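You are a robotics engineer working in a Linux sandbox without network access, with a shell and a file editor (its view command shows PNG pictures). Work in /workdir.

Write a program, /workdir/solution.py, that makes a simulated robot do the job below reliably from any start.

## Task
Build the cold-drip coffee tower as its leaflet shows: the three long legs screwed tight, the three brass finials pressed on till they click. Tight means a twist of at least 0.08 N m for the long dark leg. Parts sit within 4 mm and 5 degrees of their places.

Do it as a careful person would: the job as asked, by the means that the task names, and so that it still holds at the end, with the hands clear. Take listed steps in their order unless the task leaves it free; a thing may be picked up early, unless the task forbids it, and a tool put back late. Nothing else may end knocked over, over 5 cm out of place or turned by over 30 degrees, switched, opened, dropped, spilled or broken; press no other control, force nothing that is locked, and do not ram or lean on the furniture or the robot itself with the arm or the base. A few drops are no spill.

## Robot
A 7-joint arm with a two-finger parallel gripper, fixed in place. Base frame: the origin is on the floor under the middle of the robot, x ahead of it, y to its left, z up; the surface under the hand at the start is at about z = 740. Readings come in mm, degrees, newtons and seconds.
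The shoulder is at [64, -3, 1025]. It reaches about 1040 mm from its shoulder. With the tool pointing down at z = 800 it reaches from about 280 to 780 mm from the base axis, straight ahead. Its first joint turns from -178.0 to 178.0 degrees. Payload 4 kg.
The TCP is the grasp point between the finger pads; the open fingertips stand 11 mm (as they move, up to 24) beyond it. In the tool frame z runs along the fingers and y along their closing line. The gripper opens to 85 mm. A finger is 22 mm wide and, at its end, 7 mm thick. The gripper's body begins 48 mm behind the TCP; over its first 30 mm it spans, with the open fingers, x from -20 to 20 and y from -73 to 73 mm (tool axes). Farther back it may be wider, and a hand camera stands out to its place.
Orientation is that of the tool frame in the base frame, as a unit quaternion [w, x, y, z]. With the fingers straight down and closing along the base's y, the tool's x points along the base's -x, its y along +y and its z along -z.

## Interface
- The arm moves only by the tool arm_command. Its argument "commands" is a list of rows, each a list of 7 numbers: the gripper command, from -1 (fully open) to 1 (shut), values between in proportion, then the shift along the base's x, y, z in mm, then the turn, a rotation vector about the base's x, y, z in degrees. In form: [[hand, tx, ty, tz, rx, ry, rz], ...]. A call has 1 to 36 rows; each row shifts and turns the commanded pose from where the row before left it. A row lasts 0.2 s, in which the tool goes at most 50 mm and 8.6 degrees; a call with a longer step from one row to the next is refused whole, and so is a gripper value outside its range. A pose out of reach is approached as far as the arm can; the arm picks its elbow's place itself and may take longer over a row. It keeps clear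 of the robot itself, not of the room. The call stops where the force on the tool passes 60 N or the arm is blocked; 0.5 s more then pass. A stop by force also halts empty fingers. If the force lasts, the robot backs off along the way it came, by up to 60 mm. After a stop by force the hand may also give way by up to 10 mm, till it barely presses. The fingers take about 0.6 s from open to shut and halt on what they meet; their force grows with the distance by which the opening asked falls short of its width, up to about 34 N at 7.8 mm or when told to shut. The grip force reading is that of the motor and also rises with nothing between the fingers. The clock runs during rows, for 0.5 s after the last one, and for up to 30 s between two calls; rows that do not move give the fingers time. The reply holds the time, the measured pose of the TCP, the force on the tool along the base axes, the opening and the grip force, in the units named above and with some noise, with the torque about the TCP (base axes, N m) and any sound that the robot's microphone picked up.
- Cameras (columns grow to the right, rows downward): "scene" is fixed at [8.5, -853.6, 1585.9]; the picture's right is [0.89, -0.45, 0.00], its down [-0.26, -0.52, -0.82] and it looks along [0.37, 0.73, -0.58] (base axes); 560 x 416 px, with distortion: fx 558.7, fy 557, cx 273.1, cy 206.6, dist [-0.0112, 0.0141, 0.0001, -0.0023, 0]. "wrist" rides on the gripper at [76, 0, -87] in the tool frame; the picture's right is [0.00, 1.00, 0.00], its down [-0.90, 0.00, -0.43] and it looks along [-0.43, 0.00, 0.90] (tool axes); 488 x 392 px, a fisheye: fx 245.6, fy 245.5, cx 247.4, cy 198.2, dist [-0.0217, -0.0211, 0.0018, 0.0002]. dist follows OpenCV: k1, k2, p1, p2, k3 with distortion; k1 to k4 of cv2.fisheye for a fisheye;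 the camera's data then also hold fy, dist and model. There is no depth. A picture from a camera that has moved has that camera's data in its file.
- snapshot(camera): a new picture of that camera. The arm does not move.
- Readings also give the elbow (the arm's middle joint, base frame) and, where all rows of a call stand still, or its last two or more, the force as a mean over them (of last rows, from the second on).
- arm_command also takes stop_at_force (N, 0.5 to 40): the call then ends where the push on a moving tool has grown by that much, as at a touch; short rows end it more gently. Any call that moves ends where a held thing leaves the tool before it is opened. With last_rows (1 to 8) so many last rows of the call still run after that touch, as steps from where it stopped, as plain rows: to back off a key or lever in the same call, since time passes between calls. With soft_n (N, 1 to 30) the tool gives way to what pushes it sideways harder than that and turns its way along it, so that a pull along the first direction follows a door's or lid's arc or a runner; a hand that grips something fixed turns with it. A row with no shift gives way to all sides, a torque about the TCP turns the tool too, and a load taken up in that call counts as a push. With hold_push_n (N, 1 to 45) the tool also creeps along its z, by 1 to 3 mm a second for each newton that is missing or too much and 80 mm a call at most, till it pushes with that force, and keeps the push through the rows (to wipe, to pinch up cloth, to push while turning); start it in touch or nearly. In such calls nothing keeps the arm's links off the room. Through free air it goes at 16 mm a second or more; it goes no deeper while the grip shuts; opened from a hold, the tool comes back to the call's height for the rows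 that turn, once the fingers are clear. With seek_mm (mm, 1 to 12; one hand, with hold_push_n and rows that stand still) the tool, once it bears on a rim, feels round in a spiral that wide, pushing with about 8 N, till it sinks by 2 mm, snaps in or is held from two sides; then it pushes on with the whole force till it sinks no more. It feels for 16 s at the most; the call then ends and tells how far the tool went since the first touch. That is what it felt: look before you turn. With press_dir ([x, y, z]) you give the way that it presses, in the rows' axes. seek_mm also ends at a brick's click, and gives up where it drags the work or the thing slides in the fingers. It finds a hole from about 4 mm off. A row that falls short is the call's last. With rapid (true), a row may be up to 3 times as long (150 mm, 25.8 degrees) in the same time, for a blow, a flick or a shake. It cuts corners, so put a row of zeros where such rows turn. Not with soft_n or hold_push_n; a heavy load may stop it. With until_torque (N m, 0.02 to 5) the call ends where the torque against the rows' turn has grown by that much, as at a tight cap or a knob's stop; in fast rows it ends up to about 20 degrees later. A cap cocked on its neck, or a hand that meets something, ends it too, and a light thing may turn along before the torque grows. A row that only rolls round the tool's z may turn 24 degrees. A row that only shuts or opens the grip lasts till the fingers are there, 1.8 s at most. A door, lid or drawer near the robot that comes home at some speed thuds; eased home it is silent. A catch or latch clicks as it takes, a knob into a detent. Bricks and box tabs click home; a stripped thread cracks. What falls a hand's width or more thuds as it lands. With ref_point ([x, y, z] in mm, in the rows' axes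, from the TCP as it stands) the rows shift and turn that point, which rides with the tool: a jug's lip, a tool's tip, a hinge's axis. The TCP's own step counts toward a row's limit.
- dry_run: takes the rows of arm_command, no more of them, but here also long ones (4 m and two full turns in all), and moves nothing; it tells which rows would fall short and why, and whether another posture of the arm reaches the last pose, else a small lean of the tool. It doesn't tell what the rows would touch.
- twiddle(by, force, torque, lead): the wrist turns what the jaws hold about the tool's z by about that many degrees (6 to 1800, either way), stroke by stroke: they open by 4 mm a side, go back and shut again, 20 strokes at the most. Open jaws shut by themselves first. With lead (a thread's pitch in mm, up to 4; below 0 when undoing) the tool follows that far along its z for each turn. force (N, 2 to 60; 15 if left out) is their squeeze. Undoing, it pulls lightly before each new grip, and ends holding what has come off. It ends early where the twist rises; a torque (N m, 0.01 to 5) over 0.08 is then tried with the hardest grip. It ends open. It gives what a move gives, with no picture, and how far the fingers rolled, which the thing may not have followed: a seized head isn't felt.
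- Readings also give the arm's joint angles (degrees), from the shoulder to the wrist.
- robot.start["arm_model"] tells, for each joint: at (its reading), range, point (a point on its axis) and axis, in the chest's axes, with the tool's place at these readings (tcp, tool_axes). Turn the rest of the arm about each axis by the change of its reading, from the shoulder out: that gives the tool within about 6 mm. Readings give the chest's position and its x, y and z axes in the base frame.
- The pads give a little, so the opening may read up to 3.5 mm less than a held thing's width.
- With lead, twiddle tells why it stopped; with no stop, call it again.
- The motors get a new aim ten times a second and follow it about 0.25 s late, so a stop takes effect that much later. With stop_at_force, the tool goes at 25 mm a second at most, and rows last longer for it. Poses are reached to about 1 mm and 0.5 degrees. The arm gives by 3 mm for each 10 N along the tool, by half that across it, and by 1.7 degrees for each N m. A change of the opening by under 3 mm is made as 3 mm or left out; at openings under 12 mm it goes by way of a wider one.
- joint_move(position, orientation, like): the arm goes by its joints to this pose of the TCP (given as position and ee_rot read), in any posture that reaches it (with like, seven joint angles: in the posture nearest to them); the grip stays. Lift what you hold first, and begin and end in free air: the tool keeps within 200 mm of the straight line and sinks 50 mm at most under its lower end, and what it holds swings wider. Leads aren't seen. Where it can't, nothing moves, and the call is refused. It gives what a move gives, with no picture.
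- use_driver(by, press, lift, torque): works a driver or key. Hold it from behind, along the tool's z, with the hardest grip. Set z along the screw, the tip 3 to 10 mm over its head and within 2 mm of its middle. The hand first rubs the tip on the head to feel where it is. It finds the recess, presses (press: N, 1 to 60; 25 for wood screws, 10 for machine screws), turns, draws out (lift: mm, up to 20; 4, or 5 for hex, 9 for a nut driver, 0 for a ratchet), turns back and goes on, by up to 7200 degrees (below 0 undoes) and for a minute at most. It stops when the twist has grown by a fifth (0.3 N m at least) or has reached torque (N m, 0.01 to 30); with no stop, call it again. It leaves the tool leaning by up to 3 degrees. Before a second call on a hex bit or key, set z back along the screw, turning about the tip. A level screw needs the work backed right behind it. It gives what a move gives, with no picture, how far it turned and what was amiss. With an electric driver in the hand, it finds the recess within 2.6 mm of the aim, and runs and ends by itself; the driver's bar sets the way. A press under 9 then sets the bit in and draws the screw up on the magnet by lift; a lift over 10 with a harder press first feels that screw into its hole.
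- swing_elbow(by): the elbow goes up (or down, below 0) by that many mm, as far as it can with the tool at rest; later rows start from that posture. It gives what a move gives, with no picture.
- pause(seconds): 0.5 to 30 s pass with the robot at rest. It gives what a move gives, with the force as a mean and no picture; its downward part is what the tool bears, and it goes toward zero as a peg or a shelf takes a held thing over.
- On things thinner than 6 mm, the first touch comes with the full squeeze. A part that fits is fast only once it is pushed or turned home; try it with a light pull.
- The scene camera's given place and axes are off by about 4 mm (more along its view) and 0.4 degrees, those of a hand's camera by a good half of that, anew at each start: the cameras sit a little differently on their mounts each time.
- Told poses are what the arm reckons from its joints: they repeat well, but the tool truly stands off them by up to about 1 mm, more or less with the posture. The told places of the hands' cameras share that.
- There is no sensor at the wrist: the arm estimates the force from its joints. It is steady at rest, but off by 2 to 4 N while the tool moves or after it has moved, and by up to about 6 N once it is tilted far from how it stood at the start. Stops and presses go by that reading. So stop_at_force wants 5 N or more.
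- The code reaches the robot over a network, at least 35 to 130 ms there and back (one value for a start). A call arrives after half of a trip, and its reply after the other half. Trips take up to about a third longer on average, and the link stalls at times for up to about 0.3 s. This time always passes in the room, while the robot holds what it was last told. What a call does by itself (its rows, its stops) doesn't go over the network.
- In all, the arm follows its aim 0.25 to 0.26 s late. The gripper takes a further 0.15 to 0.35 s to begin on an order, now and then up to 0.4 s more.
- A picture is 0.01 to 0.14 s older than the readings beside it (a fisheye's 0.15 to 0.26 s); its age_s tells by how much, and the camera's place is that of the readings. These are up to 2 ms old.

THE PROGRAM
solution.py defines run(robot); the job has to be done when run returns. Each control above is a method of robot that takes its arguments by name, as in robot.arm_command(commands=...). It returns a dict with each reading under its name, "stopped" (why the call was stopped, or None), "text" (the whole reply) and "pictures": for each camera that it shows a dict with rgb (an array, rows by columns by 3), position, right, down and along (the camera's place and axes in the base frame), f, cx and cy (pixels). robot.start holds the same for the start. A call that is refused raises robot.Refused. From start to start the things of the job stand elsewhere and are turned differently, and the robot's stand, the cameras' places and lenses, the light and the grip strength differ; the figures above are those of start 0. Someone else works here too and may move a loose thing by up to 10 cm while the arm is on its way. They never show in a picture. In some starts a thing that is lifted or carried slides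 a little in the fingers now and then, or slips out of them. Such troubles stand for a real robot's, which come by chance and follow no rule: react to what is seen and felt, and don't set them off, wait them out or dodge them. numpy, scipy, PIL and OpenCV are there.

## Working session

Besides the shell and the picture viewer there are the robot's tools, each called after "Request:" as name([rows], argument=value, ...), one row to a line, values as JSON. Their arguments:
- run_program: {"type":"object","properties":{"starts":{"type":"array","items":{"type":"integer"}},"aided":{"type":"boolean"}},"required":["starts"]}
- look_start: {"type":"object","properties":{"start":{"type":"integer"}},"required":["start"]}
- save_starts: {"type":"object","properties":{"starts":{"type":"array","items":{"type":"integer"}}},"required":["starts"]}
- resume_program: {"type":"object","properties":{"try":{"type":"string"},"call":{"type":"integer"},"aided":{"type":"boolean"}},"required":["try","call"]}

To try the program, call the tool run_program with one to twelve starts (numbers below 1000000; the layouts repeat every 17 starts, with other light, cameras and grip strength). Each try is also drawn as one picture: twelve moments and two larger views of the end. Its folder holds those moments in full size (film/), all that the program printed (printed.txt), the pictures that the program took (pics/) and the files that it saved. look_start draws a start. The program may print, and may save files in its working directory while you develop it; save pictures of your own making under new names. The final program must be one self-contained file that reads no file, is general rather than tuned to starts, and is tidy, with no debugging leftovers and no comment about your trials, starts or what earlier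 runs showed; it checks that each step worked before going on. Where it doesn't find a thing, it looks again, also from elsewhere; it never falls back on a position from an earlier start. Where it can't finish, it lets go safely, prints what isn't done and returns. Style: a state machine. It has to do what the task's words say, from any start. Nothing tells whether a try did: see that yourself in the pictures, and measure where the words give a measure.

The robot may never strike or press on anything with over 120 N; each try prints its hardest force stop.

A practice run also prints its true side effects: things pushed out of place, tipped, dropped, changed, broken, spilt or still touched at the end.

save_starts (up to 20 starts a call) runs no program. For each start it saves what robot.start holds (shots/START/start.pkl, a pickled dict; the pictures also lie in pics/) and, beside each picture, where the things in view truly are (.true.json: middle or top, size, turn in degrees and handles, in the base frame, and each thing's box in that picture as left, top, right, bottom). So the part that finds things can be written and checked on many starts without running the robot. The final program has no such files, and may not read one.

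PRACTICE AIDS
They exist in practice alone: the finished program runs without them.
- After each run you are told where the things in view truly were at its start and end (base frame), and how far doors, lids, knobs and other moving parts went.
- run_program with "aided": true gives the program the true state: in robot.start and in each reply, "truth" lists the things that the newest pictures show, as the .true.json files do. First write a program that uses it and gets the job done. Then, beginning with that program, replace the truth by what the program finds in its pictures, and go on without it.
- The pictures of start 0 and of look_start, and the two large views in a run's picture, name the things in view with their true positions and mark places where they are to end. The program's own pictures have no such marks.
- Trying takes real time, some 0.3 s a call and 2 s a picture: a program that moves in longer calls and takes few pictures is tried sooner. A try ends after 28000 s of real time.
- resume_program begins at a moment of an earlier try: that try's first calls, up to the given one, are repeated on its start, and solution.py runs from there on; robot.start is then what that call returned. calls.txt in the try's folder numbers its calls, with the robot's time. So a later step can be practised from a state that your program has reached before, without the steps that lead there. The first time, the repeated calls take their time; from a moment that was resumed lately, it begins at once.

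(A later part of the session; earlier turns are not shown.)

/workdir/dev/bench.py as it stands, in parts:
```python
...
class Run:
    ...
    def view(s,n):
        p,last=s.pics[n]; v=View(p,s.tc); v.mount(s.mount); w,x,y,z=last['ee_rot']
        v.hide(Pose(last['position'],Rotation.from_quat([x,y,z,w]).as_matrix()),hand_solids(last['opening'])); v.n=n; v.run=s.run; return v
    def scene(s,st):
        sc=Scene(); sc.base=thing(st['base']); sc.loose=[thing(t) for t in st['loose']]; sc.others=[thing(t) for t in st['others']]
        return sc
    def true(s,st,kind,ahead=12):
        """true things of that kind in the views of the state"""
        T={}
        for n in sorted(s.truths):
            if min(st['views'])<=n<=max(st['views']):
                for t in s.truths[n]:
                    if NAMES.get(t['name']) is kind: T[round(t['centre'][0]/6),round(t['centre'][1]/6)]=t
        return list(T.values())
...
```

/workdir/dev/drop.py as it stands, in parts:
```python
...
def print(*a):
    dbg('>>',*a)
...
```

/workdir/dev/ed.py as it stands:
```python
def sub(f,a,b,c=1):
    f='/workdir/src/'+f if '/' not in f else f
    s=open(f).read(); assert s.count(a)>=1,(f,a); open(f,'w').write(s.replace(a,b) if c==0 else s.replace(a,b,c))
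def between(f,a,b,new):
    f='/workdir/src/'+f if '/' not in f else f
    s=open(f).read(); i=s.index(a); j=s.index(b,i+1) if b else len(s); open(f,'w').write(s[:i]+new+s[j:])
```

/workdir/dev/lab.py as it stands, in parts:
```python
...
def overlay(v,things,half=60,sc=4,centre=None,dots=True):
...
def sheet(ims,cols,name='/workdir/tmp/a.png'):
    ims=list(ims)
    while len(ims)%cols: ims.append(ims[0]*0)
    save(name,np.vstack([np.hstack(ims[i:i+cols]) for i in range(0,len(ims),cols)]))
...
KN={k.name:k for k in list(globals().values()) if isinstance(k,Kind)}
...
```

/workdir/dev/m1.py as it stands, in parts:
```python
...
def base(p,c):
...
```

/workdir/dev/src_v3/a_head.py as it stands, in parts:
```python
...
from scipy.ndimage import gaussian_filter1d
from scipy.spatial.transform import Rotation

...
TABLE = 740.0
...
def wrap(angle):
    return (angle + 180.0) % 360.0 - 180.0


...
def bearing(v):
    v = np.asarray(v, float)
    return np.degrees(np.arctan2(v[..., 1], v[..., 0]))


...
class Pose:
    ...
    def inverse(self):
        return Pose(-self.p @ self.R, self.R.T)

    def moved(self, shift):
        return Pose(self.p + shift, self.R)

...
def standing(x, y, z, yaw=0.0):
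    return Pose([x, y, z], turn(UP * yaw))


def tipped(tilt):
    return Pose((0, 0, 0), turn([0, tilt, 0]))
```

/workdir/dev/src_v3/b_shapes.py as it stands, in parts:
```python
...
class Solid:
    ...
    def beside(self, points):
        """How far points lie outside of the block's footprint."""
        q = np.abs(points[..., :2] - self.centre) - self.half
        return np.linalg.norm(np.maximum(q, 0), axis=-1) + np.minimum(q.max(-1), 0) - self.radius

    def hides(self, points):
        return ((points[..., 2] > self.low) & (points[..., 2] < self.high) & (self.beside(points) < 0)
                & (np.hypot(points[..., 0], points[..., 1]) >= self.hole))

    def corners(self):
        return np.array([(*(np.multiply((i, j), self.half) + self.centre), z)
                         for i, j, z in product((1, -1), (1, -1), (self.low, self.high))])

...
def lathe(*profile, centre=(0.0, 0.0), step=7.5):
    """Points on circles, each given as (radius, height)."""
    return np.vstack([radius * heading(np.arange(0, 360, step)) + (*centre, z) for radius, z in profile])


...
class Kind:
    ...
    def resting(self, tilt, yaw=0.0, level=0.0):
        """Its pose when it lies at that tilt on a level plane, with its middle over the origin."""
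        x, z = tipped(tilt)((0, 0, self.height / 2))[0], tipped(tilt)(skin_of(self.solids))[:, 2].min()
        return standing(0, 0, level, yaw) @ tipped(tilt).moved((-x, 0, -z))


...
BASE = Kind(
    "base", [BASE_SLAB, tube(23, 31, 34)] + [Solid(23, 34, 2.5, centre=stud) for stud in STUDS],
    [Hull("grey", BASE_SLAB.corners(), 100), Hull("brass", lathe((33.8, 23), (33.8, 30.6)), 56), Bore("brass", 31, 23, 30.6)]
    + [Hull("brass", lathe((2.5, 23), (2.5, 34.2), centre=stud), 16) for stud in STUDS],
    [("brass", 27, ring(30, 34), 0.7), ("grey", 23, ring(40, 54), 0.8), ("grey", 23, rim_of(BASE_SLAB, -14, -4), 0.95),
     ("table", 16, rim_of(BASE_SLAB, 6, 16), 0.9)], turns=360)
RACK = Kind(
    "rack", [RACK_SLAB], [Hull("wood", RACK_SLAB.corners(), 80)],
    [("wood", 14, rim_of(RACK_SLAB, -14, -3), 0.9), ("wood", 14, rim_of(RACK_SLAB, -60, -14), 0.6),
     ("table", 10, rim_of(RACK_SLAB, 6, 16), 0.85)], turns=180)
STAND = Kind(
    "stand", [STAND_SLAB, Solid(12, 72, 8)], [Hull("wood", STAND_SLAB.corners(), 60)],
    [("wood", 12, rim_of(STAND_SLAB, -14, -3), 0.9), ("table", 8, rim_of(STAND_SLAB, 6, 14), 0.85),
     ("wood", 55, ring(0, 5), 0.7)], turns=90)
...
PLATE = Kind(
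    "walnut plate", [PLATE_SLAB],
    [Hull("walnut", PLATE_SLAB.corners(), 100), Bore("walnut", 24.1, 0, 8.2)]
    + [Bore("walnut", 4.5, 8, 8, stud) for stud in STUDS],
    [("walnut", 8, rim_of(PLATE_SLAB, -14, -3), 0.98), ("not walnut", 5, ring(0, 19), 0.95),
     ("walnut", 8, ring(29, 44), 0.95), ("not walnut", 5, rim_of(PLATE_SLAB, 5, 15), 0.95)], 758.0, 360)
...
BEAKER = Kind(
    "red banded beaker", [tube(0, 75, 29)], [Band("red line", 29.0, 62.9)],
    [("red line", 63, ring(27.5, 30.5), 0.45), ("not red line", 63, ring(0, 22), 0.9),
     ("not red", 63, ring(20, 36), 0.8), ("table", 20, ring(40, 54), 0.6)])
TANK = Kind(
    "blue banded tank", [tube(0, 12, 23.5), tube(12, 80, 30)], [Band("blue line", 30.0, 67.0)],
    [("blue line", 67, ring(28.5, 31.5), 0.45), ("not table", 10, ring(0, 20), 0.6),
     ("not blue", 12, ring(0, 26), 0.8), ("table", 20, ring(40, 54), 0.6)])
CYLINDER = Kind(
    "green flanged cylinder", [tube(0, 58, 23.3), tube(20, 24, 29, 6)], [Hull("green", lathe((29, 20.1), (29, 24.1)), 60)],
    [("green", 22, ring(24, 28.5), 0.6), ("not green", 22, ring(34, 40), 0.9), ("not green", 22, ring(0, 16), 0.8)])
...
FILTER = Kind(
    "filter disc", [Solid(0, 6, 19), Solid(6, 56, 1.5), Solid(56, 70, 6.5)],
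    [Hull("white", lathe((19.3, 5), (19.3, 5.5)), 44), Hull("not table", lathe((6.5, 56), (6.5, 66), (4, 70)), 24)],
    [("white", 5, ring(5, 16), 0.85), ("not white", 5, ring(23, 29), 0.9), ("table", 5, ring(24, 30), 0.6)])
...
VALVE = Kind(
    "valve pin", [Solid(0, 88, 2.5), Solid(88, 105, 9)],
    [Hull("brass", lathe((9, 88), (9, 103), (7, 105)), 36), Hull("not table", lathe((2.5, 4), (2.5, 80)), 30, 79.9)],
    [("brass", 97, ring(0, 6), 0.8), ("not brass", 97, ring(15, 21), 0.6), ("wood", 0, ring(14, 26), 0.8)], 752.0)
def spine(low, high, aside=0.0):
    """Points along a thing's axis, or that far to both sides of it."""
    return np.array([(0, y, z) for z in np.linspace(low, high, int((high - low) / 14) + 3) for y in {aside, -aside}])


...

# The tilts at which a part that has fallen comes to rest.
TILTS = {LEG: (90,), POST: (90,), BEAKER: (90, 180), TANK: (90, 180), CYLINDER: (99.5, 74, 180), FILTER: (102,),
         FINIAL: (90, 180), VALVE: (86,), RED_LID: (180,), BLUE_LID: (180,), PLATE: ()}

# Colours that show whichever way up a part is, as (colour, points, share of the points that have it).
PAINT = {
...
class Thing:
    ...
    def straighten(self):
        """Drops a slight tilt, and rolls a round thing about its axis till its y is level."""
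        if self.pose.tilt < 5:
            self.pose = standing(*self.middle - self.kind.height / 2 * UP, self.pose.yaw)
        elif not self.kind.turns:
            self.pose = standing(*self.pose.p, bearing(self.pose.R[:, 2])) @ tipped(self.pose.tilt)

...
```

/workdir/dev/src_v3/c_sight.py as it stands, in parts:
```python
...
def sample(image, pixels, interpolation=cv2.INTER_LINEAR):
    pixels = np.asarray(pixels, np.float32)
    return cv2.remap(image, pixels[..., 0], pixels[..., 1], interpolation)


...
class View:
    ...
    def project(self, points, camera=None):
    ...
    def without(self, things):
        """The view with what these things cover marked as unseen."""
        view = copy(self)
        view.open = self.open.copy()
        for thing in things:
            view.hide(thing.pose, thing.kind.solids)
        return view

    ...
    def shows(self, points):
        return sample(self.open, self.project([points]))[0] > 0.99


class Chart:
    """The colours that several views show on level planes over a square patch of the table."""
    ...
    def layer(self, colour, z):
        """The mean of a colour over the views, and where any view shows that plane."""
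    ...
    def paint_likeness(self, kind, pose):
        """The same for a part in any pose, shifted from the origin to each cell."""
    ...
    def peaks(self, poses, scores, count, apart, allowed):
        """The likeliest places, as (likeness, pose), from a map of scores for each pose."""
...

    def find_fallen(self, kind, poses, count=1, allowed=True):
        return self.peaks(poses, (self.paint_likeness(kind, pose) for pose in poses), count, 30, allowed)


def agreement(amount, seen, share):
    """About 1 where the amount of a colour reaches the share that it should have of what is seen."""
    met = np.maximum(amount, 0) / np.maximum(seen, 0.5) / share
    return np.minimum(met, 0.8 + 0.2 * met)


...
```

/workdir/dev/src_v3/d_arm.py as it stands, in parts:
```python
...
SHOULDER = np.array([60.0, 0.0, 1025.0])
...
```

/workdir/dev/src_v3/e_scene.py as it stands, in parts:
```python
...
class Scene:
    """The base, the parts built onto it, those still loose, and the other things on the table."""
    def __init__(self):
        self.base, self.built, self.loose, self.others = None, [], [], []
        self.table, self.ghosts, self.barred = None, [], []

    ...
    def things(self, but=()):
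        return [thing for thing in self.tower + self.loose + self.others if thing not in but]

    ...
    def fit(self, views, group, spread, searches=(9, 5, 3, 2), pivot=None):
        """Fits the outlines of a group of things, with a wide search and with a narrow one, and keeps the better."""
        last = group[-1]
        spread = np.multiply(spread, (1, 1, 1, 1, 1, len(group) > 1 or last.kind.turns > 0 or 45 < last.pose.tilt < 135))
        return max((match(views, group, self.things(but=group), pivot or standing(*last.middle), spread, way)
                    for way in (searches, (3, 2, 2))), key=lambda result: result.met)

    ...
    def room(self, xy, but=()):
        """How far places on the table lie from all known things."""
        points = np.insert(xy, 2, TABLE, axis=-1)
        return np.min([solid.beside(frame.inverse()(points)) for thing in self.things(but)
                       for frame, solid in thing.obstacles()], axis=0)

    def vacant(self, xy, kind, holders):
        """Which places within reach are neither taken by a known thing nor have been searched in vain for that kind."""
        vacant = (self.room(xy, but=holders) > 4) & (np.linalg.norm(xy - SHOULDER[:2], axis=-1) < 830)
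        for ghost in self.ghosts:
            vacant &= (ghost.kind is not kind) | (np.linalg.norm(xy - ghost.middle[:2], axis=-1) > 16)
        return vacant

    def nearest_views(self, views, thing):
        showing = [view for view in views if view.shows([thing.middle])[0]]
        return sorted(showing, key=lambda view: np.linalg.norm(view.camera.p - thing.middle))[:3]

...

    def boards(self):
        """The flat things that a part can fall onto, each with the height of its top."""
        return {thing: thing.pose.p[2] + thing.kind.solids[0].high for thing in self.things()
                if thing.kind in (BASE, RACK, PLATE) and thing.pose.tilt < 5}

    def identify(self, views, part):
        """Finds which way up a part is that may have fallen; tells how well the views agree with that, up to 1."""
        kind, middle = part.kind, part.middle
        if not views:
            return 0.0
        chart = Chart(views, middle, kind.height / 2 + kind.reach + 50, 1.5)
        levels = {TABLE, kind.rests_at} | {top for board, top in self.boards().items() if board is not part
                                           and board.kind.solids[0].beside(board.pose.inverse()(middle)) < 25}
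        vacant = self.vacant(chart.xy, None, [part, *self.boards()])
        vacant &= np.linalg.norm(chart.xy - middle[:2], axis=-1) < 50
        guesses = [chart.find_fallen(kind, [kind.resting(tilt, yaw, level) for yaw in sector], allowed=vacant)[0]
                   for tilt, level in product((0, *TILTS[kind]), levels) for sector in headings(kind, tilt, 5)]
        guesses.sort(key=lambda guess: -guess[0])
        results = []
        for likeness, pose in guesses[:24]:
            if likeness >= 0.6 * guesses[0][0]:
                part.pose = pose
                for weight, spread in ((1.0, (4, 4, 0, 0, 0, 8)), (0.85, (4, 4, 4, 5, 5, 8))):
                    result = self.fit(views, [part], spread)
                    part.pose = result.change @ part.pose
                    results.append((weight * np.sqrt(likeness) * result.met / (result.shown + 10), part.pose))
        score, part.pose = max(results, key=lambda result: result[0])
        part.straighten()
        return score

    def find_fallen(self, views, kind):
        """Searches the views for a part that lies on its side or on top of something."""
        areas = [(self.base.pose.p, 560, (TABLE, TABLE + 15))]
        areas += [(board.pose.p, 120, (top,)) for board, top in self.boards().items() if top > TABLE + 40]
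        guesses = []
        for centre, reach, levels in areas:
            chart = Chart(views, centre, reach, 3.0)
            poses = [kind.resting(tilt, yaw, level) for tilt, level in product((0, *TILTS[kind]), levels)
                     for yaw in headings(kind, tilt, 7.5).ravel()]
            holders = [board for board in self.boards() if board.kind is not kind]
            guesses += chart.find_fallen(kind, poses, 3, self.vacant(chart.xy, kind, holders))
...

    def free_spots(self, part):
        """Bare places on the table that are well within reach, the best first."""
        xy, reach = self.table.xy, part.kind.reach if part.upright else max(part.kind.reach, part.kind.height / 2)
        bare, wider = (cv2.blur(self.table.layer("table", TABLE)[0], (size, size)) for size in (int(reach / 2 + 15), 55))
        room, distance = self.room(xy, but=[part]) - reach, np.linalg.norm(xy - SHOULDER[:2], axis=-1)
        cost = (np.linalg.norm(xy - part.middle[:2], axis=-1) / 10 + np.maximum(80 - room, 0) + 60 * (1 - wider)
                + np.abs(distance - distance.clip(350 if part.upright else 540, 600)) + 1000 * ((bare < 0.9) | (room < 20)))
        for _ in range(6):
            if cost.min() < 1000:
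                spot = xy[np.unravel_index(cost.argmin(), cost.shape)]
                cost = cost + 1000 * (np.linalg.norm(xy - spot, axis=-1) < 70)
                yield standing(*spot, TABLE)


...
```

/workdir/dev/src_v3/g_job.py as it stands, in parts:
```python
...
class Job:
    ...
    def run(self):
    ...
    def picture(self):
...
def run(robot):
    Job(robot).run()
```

```bash
cd /workdir/dev; cat > /tmp/e.py <<'E'
from ed import *
between('c_sight.py','    def find_fallen(self, kind, poses','\n\ndef agreement','''    def find_fallen(self, kind, poses, count=1, allowed=True, earlier=None):
        """The same for parts in any of the poses; what looked like one in the `earlier` chart does not count."""
        def news(pose):
            old = cv2.dilate(earlier.paint_likeness(kind, pose), np.ones((3, 3))) if earlier else 0
            return self.paint_likeness(kind, pose) - old
        return self.peaks(poses, map(news, poses), count, 30, allowed)
''')
sub('b_shapes.py','FINIAL: (90, 180), VALVE: (86,),','FINIAL: (90, 180), VALVE: (86, 180),')
sub('b_shapes.py','# The tilts at which','''# The flat things that a part can fall onto, with the height of their tops.
BOARDS = {BASE: 23.0, RACK: 14.0, STAND: 12.0, PLATE: 8.2}

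# The tilts at which''')
sub('e_scene.py','self.table, self.ghosts, self.barred = None, [], []','self.table, self.first_views, self.ghosts, self.barred = None, [], [], []')
between('e_scene.py','    def boards(self):','    def free_spots','''    def boards(self):
        """The flat things that a part can fall onto, each with the height of its top."""
        return {thing: thing.pose.p[2] + BOARDS[thing.kind] for thing in self.things()
                if thing.kind in BOARDS and thing.pose.tilt < 5}

    def overlap(self, part):
        """The share of a part's skin that would lie well inside the table or inside other things."""
        skin = part.skin
        inside = skin[:, 2] < TABLE - 3
        for thing in self.things(but=[part]):
            for solid in thing.kind.solids:
                inside |= solid.hides(thing.pose.inverse()(skin), 3)
        return inside.mean()

    def identify(self, views, part):
        """Finds which way up a part is that may have fallen; tells how well the views agree with that, up to 1."""
        kind, middle, boards = part.kind, part.middle, self.boards()
        if not views:
            return 0.0
        size = max(kind.height / 2, kind.reach)
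        chart = Chart(views, middle, kind.height / 2 + kind.reach + 45, 1.5)
        levels = {TABLE} | {top for board, top in boards.items() if board is not part
                            and board.kind.solids[0].beside(board.pose.inverse()(middle)) < size}
        at_rest = (0, *TILTS[kind])
        propped = PROPPED if self.room(middle[:2], but=[part]) < size + 15 else ()
        nearby = np.linalg.norm(chart.xy - middle[:2], axis=-1) < 45
        nearby &= self.room(chart.xy, but=[part, *boards, *self.built]) > 4
        guesses = []
        for tilt, level in product((*at_rest, *propped), levels):
            for sector in headings(kind, tilt, 5 if tilt in at_rest else 9):
                likeness, pose = chart.find_fallen(kind, [kind.resting(tilt, yaw, level) for yaw in sector], allowed=nearby)[0]
                guesses.append((likeness * (1 if tilt in at_rest else 0.85), pose, tilt in at_rest))
        guesses.sort(key=lambda guess: -guess[0])
        results = []
        for likeness, pose, rests in guesses[:32]:
            if likeness >= 0.6 * guesses[0][0]:
                part.pose = pose
                for weight, spread in ((1.0, (4, 4, 0, 0, 0, 8)), (0.85, (4, 4, 4, 5, 5, 8)))[not rests:1 + bool(propped)]:
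                    result = self.fit(views, [part], spread)
                    part.pose = result.change @ part.pose
                    fitting = result.met / (result.shown + 10) / (1 + 10 * self.overlap(part))
                    results.append((weight * np.sqrt(likeness) * fitting, part.pose))
        score, part.pose = max(results, key=lambda result: result[0])
        part.straighten()
        return score

    def on_table(self, xy):
        """Which places lie within the table's outline."""
        bare = cv2.erode(np.uint8(self.table.layer("table", TABLE)[0] > 0.7), np.ones((7, 7)))
        return Delaunay(self.table.xy[bare > 0][::7]).find_simplex(xy) >= 0

    def find_fallen(self, views, kind, last_seen):
        """Searches the views for a part that has got away, among what was not there at the start."""
        boards = self.boards()
        masked = [view.without(thing for thing in self.built + self.loose if thing not in boards) for view in views]
        areas = [(self.base.pose.p, 560, (TABLE, TABLE + 20))]
        areas += [(board.pose.p, 120, (top,)) for board, top in boards.items() if top > TABLE + 40]
        guesses = []
        for centre, reach, levels in areas:
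            chart, earlier = (Chart(some, centre, reach, 3.0) for some in (masked, self.first_views))
            poses = [kind.resting(tilt, yaw, level) for tilt, level in product((0, *TILTS[kind]), levels)
                     for yaw in headings(kind, tilt, 7.5).ravel()]
            holders = [thing for thing in [*boards, *self.built] if thing.kind is not kind or thing in self.built]
            expected = 1 / (1 + (np.linalg.norm(chart.xy - last_seen[:2], axis=-1) / 350) ** 2)
            guesses += chart.find_fallen(kind, poses, 3, expected * self.vacant(chart.xy, kind, holders), earlier)
        guesses = [guess for guess in sorted(guesses, key=lambda guess: -guess[0])[:3] if guess[0] > 0.1]
        parts = [Thing(kind, pose) for _, pose in guesses]
        scores = [self.identify(self.nearest_views(views, part), part) * np.sqrt(likeness)
                  for part, (likeness, _) in zip(parts, guesses)]
        if max(scores, default=0) > 0.12:
            self.loose.append(parts[np.argmax(scores)])

''')
sub('e_scene.py','''        vacant = (self.room(xy, but=holders) > 4) & (np.linalg.norm(xy - SHOULDER[:2], axis=-1) < 830)
''','''        vacant = (self.room(xy, but=holders) > 4) & (np.linalg.norm(xy - SHOULDER[:2], axis=-1) < 830) & self.on_table(xy)
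''')
sub('a_head.py','from scipy.spatial.transform','from scipy.spatial import Delaunay\nfrom scipy.spatial.transform')
between('b_shapes.py','    def hides(self, points):','    def corners','''    def hides(self, points, depth=0.0):
        """Which points lie inside the block by more than that depth."""
        return ((points[..., 2] > self.low + depth) & (points[..., 2] < self.high - depth) & (self.beside(points) < -depth)
                & (np.hypot(points[..., 0], points[..., 1]) >= self.hole + depth * (self.hole > 0)))

''')
sub('b_shapes.py','BLUE_LID: (180,), PLATE: ()}\n','BLUE_LID: (180,), PLATE: ()}\nPROPPED = (15, 30, 55, 75, 90, 105, 125, 160)\n')
E
PYTHONPATH=. python /tmp/e.py; ./build.sh; cat > t23.py <<'E'
from bench import *
CASES={'018_start2':[4,7,17,20,25,38,41,46,54,57,61],'018_start6':[4,9,22,25,29,32,35,40,43,48,61],'018_start7':[4,9,22],'018_start10':[4,7,10,13,15,28,33,36,41,44]}
_i=Scene.identify
def ident(s,views,part):
    m=part.middle; t0=time.time(); r=_i(s,views,part); print('      ',np.round(m),f'id {r:.2f}',np.round(part.middle),round(part.pose.tilt),round(bearing(part.pose.R[:,2])),f'{time.time()-t0:.0f}s',flush=True); return r
Scene.identify=ident
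_f=Chart.find_fallen
def ff(s,kind,poses,count=1,*a,**k):
    r=_f(s,kind,poses,count,*a,**k)
    if count>1: print('    guesses',[round(x[0],2) for x in r],end='\n')
    return r
Chart.find_fallen=ff
for arg in sys.argv[1:]:
    run,*sel=arg.split(':'); run='018_start'+run; R=Run(run); print('==',run)
    first=[R.view(n) for n in R.states[3]['views']]; s0=R.scene(R.states[3]); table=Chart(first,s0.base.pose.p,600,4.0)
    earlier=[v.without(s0.loose) for v in first]; ims=[]
    for i in ([int(x) for x in sel[0].split(',')] if sel else CASES[run]):
        st=R.states[i]; kind=KN[st['kind']]; sc=R.scene(st); sc.table=table; sc.first_views=earlier; views=[R.view(n) for n in st['views']]
        sc.loose=[t for j,t in enumerate(sc.loose) if j not in st['part_in'] and (t.kind is not kind or any(np.linalg.norm(t.middle-x.middle)<8 for x in s0.loose if x.kind is kind))]
        T=[t for t in R.true(st,kind) if not any(np.linalg.norm(x.middle-t['centre'])<12 for x in sc.loose)]
        j=i
        while R.states[j-1]['kind']==st['kind'] and R.states[j-1]['dropped']: j-=1
        last=thing(R.states[j]['part']).middle
        print(i,len(views),kind.name,'true',[(*np.round(t['centre']).astype(int).tolist(),t['tilt'],round(wrap(t['yaw']+90))) for t in T])
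        n=len(sc.loose); t0=time.time(); sc.find_fallen(views,kind,last)
        if len(sc.loose)>n:
            t=sc.loose.pop(); print('   ->',np.round(t.middle),round(t.pose.tilt),f'{time.time()-t0:.0f}s'); v=sc.nearest_views(views,t)
            if v: ims.append(overlay(v[0],[t],60,2))
        else: print('   -> none')
    sheet(ims,6,f'/workdir/tmp/b{run[9:]}.png')
E
export OMP_NUM_THREADS=1; python t23.py 2 7 > /tmp/d1.txt 2>&1 & python t23.py 6 10 > /tmp/d2.txt 2>&1; wait; cat /tmp/d1.txt /tmp/d2.txt
```

```text
== 018_start2
4 3 long leg true [(542, 177, 833, 0, -41)]
    guesses [1.41, 0.64, 0.6]
       [545. 176. 830.] id 1.06 [541. 177. 834.] 0 0 3s
       [446. 455. 749.] id 0.58 [447. 461. 749.] 90 -177 8s
       [476. 443. 769.] id 0.58 [447. 461. 749.] 90 -177 8s
   -> [541. 177. 834.] 0 23s
7 3 long leg true [(646, 159, 749, 90, -52)]
    guesses [1.33, 0.68, 0.68]
       [647. 161. 749.] id 1.09 [644. 159. 749.] 90 -51 6s
       [626. 185. 749.] id 1.09 [644. 159. 749.] 90 -51 9s
       [470. 428. 769.] id 0.70 [441. 460. 749.] 90 4 5s
   -> [644. 159. 749.] 90 25s
17 3 blue lid true [(670, -13, 747, 0, 49)]
    guesses [1.03, 0.53, 0.53]
       [674. -12. 748.] id 0.97 [669. -13. 748.] 0 0 5s
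       [698.  10. 748.] id 0.97 [669. -13. 748.] 0 0 5s
       [698. -36. 748.] id 0.97 [669. -13. 748.] 0 0 5s
   -> [669. -13. 748.] 0 15s
20 3 filter disc true [(524, 54, 760, 89, -41)]
    guesses [0.93, 0.93, 0.69]
       [482. 102. 774.] id 0.54 [479.  94. 754.] 102 139 8s
       [524.  54. 774.] id 0.48 [522.  57. 763.] 92 -44 11s
       [524.  94. 754.] id 0.54 [479.  94. 754.] 102 139 12s
   -> [479.  94. 754.] 102 34s
25 11 filter disc true [(524, 54, 760, 89, -41)]
    guesses [0.89, 0.85, 0.59]
       [478. 100. 774.] id 0.57 [479.  97. 769.] 95 133 7s
       [524.  54. 774.] id 0.62 [522.  57. 768.] 102 -38 9s
       [518. 100. 774.] id 0.57 [479.  97. 769.] 95 133 11s
   -> [522.  57. 768.] 102 31s
38 3 short post true [(452, 138, 772, 90, -53)]
    guesses [1.33, 0.95, 0.76]
       [454. 138. 769.] id 1.05 [451. 138. 772.] 90 127 8s
       [484.  96. 769.] id 0.92 [451. 138. 772.] 90 127 13s
       [536. 420. 769.] id 0.66 [493. 416. 775.] 90 4 3s
   -> [451. 138. 772.] 90 28s
41 3 short post true [(452, 138, 772, 90, -53), (534, 179, 815, 0, 59)]
    guesses [1.45, 1.13, 0.97]
       [454. 138. 769.] id 1.13 [452. 138. 772.] 90 127 9s
       [536. 180. 812.] id 0.91 [533. 178. 815.] 0 0 2s
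       [472.  99. 769.] id 1.13 [452. 138. 772.] 90 127 14s
   -> [452. 138. 772.] 90 28s
46 11 short post true [(452, 138, 772, 90, -53), (534, 179, 815, 0, 59)]
    guesses [1.26, 1.22, 0.92]
       [454. 142. 769.] id 1.08 [452. 137. 772.] 90 127 6s
       [536. 180. 812.] id 1.07 [534. 178. 815.] 0 0 3s
       [478.  96. 749.] id 1.04 [452. 138. 772.] 90 127 11s
   -> [452. 137. 772.] 90 24s
54 3 brass finial true []
    guesses [1.4, 0.88, 0.72]
       [592. 210. 750.] id 0.71 [594. 213. 750.] 90 -175 1s
       [560. 454. 770.] id 0.67 [547. 471. 750.] 180 0 4s
       [524. 186. 750.] id 0.30 [518. 187. 769.] 0 0 3s
   -> [594. 213. 750.] 90 11s
57 3 red banded beaker true [(304, 203, 769, 90, -38)]
    guesses [1.21, 0.86, 0.64]
       [302. 202. 769.] id 0.80 [303. 202. 769.] 90 142 1s
       [260. 235. 769.] id 0.75 [263. 233. 769.] 90 -38 1s
       [506.  48. 769.] id 0.19 [509.  40. 787.] 94 155 7s
   -> [303. 202. 769.] 90 12s
61 3 valve pin true [(368, 175, 792, 180, 33)]
    guesses [1.11, 1.07, 0.75]
       [412. 160. 747.] id 0.63 [408. 163. 747.] 86 166 8s
       [410. 190. 747.] id 0.63 [408. 163. 747.] 86 166 8s
       [494. 180. 747.] id 0.38 [494. 224. 794.] 177 -81 7s
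   -> [408. 163. 747.] 86 29s
== 018_start7
4 3 red banded beaker true [(536, 220, 807, 18, 91)]
    guesses [1.14, 0.72, 0.62]
       [536. 227. 798.] id 0.86 [536. 220. 807.] 18 81 5s
       [530. 257. 789.] id 0.86 [536. 220. 807.] 18 81 6s
       [506. 185. 789.] id 0.81 [536. 220. 807.] 19 80 6s
   -> [536. 220. 807.] 18 21s
9 11 red banded beaker true [(536, 220, 807, 18, 91)]
    guesses [1.12, 0.66, 0.59]
       [538. 228. 798.] id 0.67 [536. 221. 805.] 17 80 5s
       [512. 246. 769.] id 0.67 [536. 221. 805.] 17 80 5s
       [518. 204. 789.] id 0.67 [536. 221. 805.] 17 80 5s
   -> [536. 221. 805.] 17 21s
22 3 brass finial true []
    guesses [1.1, 1.01, 0.71]
       [478. -14. 770.] id 0.75 [483. -14. 750.] 0 0 6s
       [512.  58. 770.] id 0.31 [508.  46. 764.] 90 -106 6s
       [610.  46. 770.] id 0.32 [610.  43. 764.] 90 49 8s
   -> [483. -14. 750.] 0 22s
== 018_start6
4 3 brass finial true []
    guesses [1.38, 0.79, 0.62]
       [532.   9. 770.] id 0.70 [533.  11. 772.] 90 -157 8s
       [ 565. -156.  770.] id 0.39 [ 557. -150.  764.] 90 177 7s
       [ 319. -102.  770.] id 0.33 [ 271. -105.  769.] 105 29 3s
   -> [533.  11. 772.] 90 20s
9 11 brass finial true []
    guesses [1.37, 0.52, 0.46]
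       [536.  12. 770.] id 0.97 [533.  12. 772.] 90 164 8s
       [502.  80. 750.] id 0.31 [509. 117. 768.] 89 -147 5s
       [556. 366. 750.] id 0.52 [555. 368. 751.] 90 -166 4s
   -> [533.  12. 772.] 90 19s
22 3 short post true [(584, -1, 792, 0, -7)]
    guesses [1.16, 0.74, 0.74]
       [586.  -0. 792.] id 0.95 [583.  -2. 792.] 0 0 9s
       [478. 330. 769.] id 0.52 [459. 363. 798.] 59 -55 5s
       [622. 318. 769.] id 0.66 [619. 339. 749.] 90 -3 7s
   -> [583.  -2. 792.] 0 23s
25 3 red banded beaker true [(526, 256, 769, 90, -90)]
    guesses [1.25, 0.7, 0.55]
       [524. 254. 769.] id 0.87 [526. 255. 769.] 90 90 0s
       [554. 258. 789.] id 0.87 [526. 255. 769.] 90 90 0s
       [496. 312. 789.] id 0.60 [526. 255. 769.] 91 90 6s
   -> [526. 255. 769.] 90 10s
29 3 long leg true [(648, -96, 824, 0, 14)]
    guesses [1.33, 0.39, 0.37]
       [640. -96. 830.] id 1.01 [647. -97. 824.] 0 0 8s
       [634. 330. 769.] id 0.47 [623. 306. 775.] 90 -1 9s
       [572. 348. 769.] id 0.60 [540. 353. 788.] 71 -77 8s
   -> [647. -97. 824.] 0 29s
32 3 walnut plate true [(453, 411, 762, 0, 0), (650, 213, 762, 13, -30)]
    guesses [0.82, 0.45, 0.22]
       [656. 210. 744.] id 0.63 [641. 217. 763.] 13 -15 12s
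       [628. 224. 764.] id 0.63 [641. 217. 763.] 13 -15 13s
       [446. 330. 744.] id 0.22 [420. 333. 844.] 86 90 6s
   -> [641. 217. 763.] 13 33s
35 3 blue lid true [(460, -145, 762, 0, -132)]
    guesses [0.99, 0.4, 0.33]
       [ 466. -138.  768.] id 0.76 [ 459. -145.  761.] 0 0 8s
       [ 442. -118.  748.] id 0.76 [ 459. -145.  761.] 0 0 8s
       [ 496. -150.  768.] id 0.76 [ 459. -145.  761.] 0 0 8s
   -> [ 459. -145.  761.] 0 24s
40 11 blue lid true [(460, -145, 762, 0, -132)]
    guesses [1.03, 0.36, 0.36]
       [ 464. -138.  768.] id 0.80 [ 459. -145.  761.] 0 0 8s
       [ 494. -144.  768.] id 0.80 [ 459. -145.  761.] 0 0 8s
       [ 436. -120.  768.] id 0.80 [ 459. -145.  761.] 0 0 8s
   -> [ 459. -145.  761.] 0 24s
43 3 brass finial true [(499, 19, 773, 0, -171), (645, 253, 750, 0, 167)]
    guesses [1.39, 1.37, 0.58]
       [496.  14. 770.] id 0.70 [533.  11. 772.] 90 -180 9s
       [532.   8. 770.] id 0.70 [533.  11. 772.] 90 -180 9s
       [670. -30. 770.] id 0.29 [657. -24. 764.] 90 139 9s
   -> [533.  11. 772.] 90 29s
48 11 brass finial true [(499, 19, 773, 0, -171), (645, 253, 750, 0, 167)]
    guesses [1.36, 1.34, 0.53]
       [500.  18. 770.] id 0.99 [533.  11. 772.] 90 160 8s
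       [536.  12. 770.] id 0.99 [533.  11. 772.] 90 160 8s
       [676. 368. 750.] id 0.67 [676. 368. 750.] 90 14 1s
   -> [533.  11. 772.] 90 20s
61 3 green flanged cylinder true [(517, 237, 767, 98, -23)]
    guesses [1.12, 0.45, 0.43]
       [518. 236. 768.] id 0.67 [516. 237. 768.] 100 -52 4s
       [512. 206. 768.] id 0.67 [516. 237. 768.] 100 -52 6s
       [512. 266. 788.] id 0.67 [516. 237. 768.] 100 -52 4s
   -> [516. 237. 768.] 100 18s
== 018_start10
4 3 long leg true [(724, 55, 749, 90, 91)]
    guesses [1.44, 1.4, 1.11]
       [728.  28. 749.] id 1.10 [724.  56. 749.] 90 90 16s
       [725.  58. 749.] id 1.10 [724.  56. 749.] 90 90 14s
       [722.  -2. 769.] id 0.92 [724.  49. 763.] 90 90 15s
   -> [724.  56. 749.] 90 51s
7 3 short post true [(604, 19, 815, 0, -68)]
    guesses [1.25, 0.94, 0.8]
       [599.  19. 812.] id 0.99 [603.  20. 815.] 0 0 4s
       [710.  22. 769.] id 0.42 [720.  66. 762.] 96 87 7s
       [719.  -8. 749.] id 0.37 [718.  18. 772.] 90 -89 6s
   -> [603.  20. 815.] 0 20s
10 3 blue banded tank true [(476, 32, 770, 90, 47)]
    guesses [1.07, 0.69, 0.51]
       [476.  31. 770.] id 0.51 [475.  33. 770.] 90 -134 4s
       [428.   7. 770.] id 0.44 [475.  32. 770.] 90 -130 1s
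       [434.  37. 790.] id 0.51 [475.  33. 770.] 90 -134 1s
   -> [475.  33. 770.] 90 10s
13 3 blue banded tank true [(452, 19, 770, 90, 37)]
    guesses [1.08, 0.86, 0.62]
       [449.  19. 770.] id 0.52 [452.  20. 770.] 90 -142 1s
       [407. -14. 770.] id 0.50 [408. -12. 770.] 90 37 1s
       [404.  16. 790.] id 0.52 [452.  20. 770.] 90 -142 1s
   -> [452.  20. 770.] 90 5s
15 11 blue banded tank true [(452, 19, 770, 90, 37)]
    guesses [1.1, 0.81, 0.55]
       [450.  20. 770.] id 0.68 [452.  20. 770.] 90 -144 0s
       [406.  -4. 770.] id 0.66 [407. -10. 770.] 90 37 1s
       [636.  72. 770.] id 0.27 [641.  77. 793.] 90 59 6s
   -> [452.  20. 770.] 90 11s
28 3 green flanged cylinder true [(599, 98, 798, 0, 45)]
    guesses [1.29, 1.03, 0.98]
       [598.  98. 789.] id 0.83 [598.  99. 798.] 0 0 6s
       [630.  90. 788.] id 0.83 [598.  99. 798.] 0 0 6s
       [618. 122. 788.] id 0.83 [598.  99. 798.] 0 0 6s
   -> [598.  99. 798.] 0 23s
33 3 red funnel lid true [(761, -10, 756, 21, -143)]
    guesses [1.03, 0.42, 0.35]
       [754. -10. 768.] id 0.76 [761.  -9. 753.] 21 66 9s
       [784.  -6. 748.] id 0.71 [760.  -9. 751.] 19 68 8s
       [738.  18. 748.] id 0.82 [760.  -9. 754.] 21 67 9s
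   -> [761.  -9. 753.] 21 26s
36 3 short post true [(607, -55, 749, 90, -74), (666, -31, 763, 90, -150)]
    guesses [1.41, 1.29, 1.2]
       [610. -52. 749.] id 1.09 [606. -54. 749.] 90 -73 9s
       [712.  12. 769.] id 0.31 [709.  11. 767.] 90 -87 12s
       [670. -34. 769.] id 0.93 [665. -30. 763.] 90 -150 14s
   -> [606. -54. 749.] 90 37s
41 11 short post true [(607, -55, 749, 90, -74), (666, -31, 763, 90, -150)]
    guesses [1.33, 1.3, 1.08]
       [610. -52. 749.] id 1.07 [607. -55. 749.] 90 -73 8s
       [660. -28. 769.] id 0.91 [667. -29. 763.] 90 -149 12s
       [688. -12. 769.] id 0.91 [667. -29. 763.] 90 -149 12s
   -> [607. -55. 749.] 90 35s
44 3 short post true [(453, 126, 749, 90, -64), (666, -31, 763, 90, -150)]
    guesses [1.39, 1.26, 1.19]
       [664. -24. 769.] id 0.86 [666. -30. 763.] 90 -149 8s
       [714.  14. 749.] id 0.43 [680. -12. 757.] 78 -158 11s
       [694. -12. 749.] id 0.86 [666. -30. 763.] 90 -149 8s
   -> [666. -30. 763.] 90 30s
```

```bash
cd /workdir/dev; cat > t24.py <<'E'
from bench import *
ims=[]
def show(run,i,p,half=40,sc=4,k=3):
    R=RR.setdefault(run,None) or Run('018_start'+run); RR[run]=R
    st=R.states[i]; vs=[R.view(n) for n in st['views']]
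    vs=sorted([v for v in vs if v.shows([p])[0]],key=lambda v:np.linalg.norm(v.camera.p-p))[:k]
    for v in vs:
        u=v.project([p])[0]; im=cv2.getRectSubPix(v.picture['rgb'],(2*half,2*half),(float(u[0]),float(u[1]))); im=cv2.resize(im,(240,240),interpolation=cv2.INTER_CUBIC)
        cv2.putText(im,f'{run}:{i} {np.linalg.norm(v.camera.p-p):.0f}',(3,14),0,0.5,(255,255,0),1); ims.append(im)
RR={}
A=np.array
show('2',56,A([593,212,750.]),24); show('6',11,A([318,4,750.]),24); show('6',16,A([610,245,749.]),24); show('6',21,A([645,253,750.]),24)
show('7',24,A([483,-14,750.]),24); show('6',48,A([533,11,772.]),24)
show('2',59,A([304,203,769.]),80); show('10',12,A([476,32,770.]),80)
show('2',20,A([510,70,760.]),50); show('2',61,A([368,175,780.]),60)
sheet(ims,6)
E
python t24.py
```

```text
(no output)
```

View /workdir/tmp/a.png

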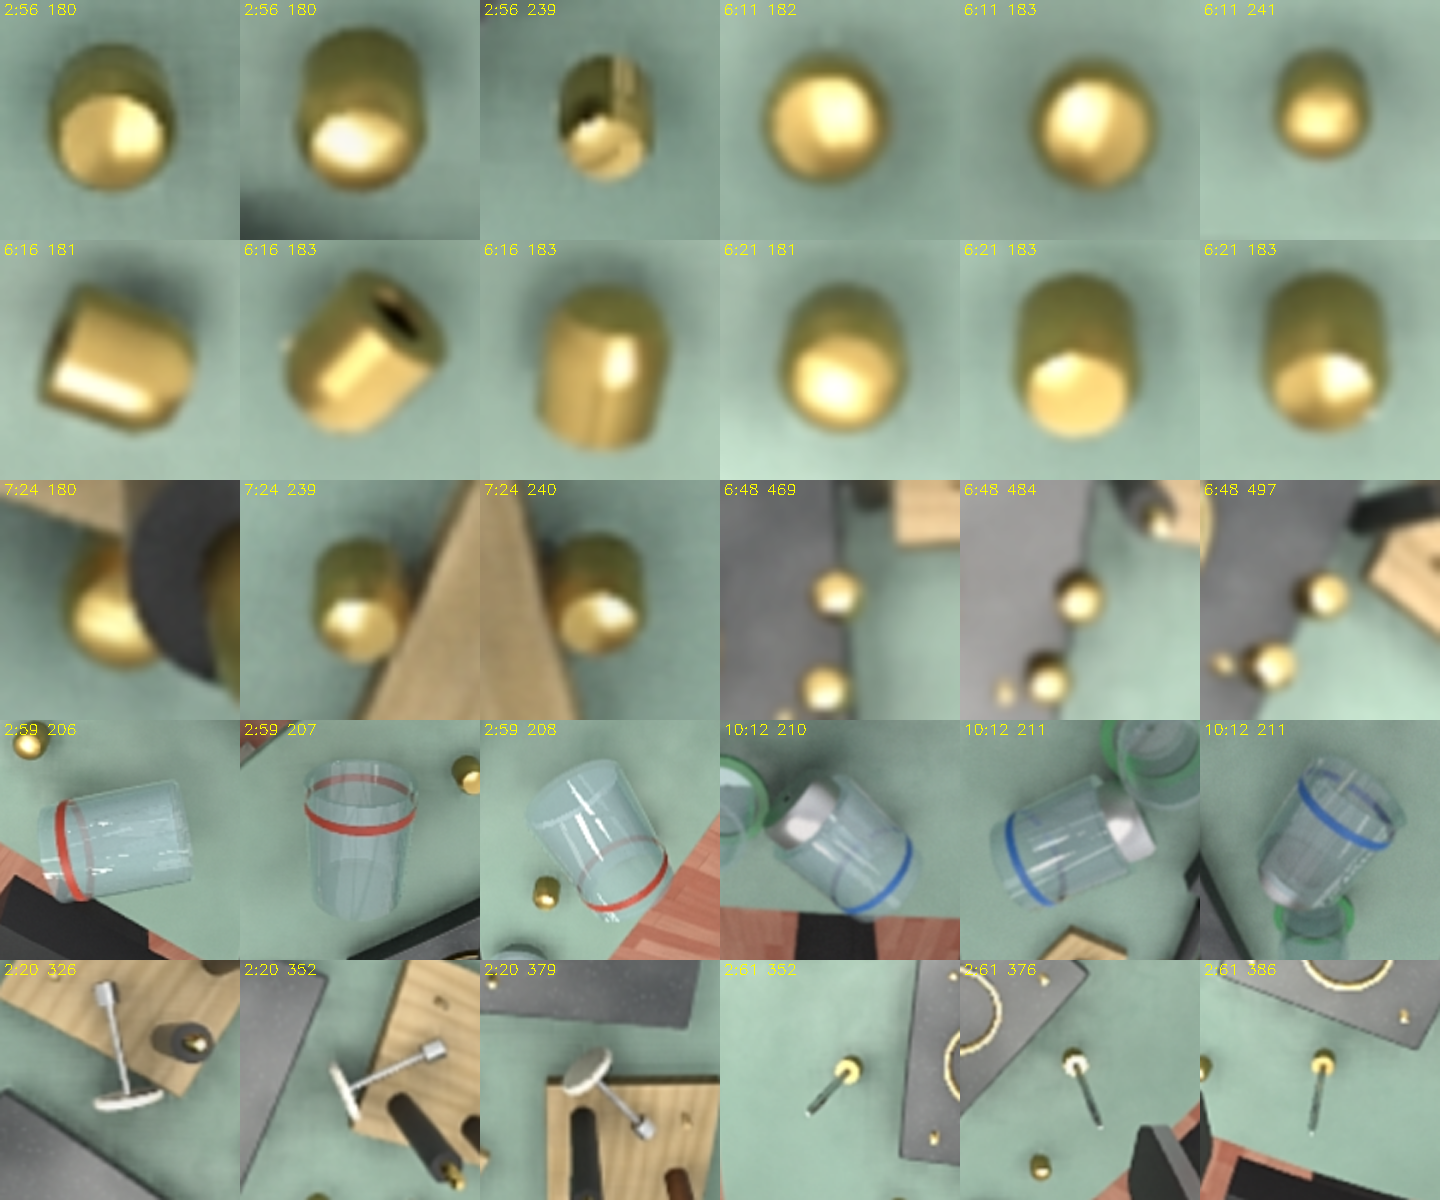

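```bash
cd /workdir/dev; cat > t25.py <<'E'
from bench import *
RR={}
def hue(run,i,pose,pts,name):
    R=RR.setdefault(run,None) or Run('018_start'+run); RR[run]=R
    st=R.states[i]; vs=[R.view(n) for n in st['views']]; P=pose(pts); H=[]
    for v in vs:
        ok=v.shows(P)
        if ok.any(): H.append(sample(v.hue.astype(np.float32),v.project([P]))[0][ok])
    H=np.vstack(H); print(name,run,i,len(H),*[np.percentile(H[:,k],[15,50,85]) for k in range(3)])
def at(kind,m,tilt,h):
    R=standing(0,0,0,h)@tipped(tilt); return R.moved(np.array(m)-R((0,0,kind.height/2)))
hue('2',59,at(BEAKER,(303,202,769),90,142),spine(6,50,12),'beaker')
hue('6',27,at(BEAKER,(526,255,769),90,90),spine(6,50,12),'beaker')
hue('7',4,at(BEAKER,(536,220,807),18,81),spine(6,50,12),'beaker on base')
hue('10',12,at(TANK,(475,33,770),90,-134),spine(20,55,12),'tank')
hue('10',12,at(TANK,(475,33,770),90,-134),spine(2,9,10),'tank collar')
hue('10',22,at(TANK,(532,264,770),90,-15),spine(20,55,12),'tank')
hue('6',63,at(CYLINDER,(516,237,768),100,-52),spine(34,54,10),'cyl')
hue('2',20,at(FILTER,(522,57,761),90,-42),spine(59,67),'knob')
hue('2',20,at(FILTER,(522,57,761),90,-42),spine(12,50),'stalk')
hue('2',61,at(VALVE,(367,175,792),180,0),spine(6,70),'pin')
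for r,i in (('2',20),('6',43),('7',4),('10',28)):
    R=RR.get(r) or Run('018_start'+r); RR[r]=R
    hue(r,i,thing(R.states[i]['base']).pose,lathe((48,23)),'base')
E
python t25.py
```

```text
beaker 2 59 36 [0.01 0.02 0.05] [0.07 0.09 0.09] [0.01 0.07 0.14]
beaker 6 27 36 [0.   0.02 0.03] [0.07 0.08 0.09] [-0.03  0.06  0.22]
beaker on base 7 4 36 [0.02 0.07 0.1 ] [0.08 0.09 0.1 ] [-0.23 -0.11 -0.02]
tank 10 12 30 [0.   0.04 0.07] [0.08 0.08 0.1 ] [-0.12 -0.03  0.11]
tank collar 10 12 18 [-0.01  0.05  0.13] [0.01 0.08 0.09] [-0.42 -0.15  0.13]
tank 10 22 30 [-0.01  0.02  0.07] [0.08 0.08 0.1 ] [-0.12 -0.01  0.17]
cyl 6 63 24 [-0.2   0.02  0.03] [-0.11  0.08  0.08] [-0.19 -0.04  0.03]
knob 2 20 9 [0.15 0.16 0.18] [0.04 0.08 0.1 ] [-0.07  0.21  0.24]
stalk 2 20 15 [0.15 0.18 0.2 ] [0.01 0.03 0.07] [-0.01  0.09  0.12]
pin 2 61 21 [-0.03 -0.    0.03] [-0.05 -0.02 -0.01] [-0.47 -0.33 -0.29]
base 2 20 144 [0.14 0.15 0.16] [0.08 0.09 0.1 ] [-0.41 -0.16 -0.  ]
base 6 43 144 [0.13 0.15 0.15] [0.08 0.08 0.09] [-0.51 -0.22 -0.05]
base 7 4 144 [0.11 0.15 0.15] [0.08 0.09 0.1 ] [-0.31 -0.16 -0.03]
base 10 28 144 [0.07 0.14 0.15] [0.03 0.09 0.1 ] [-0.52 -0.37 -0.15]
```

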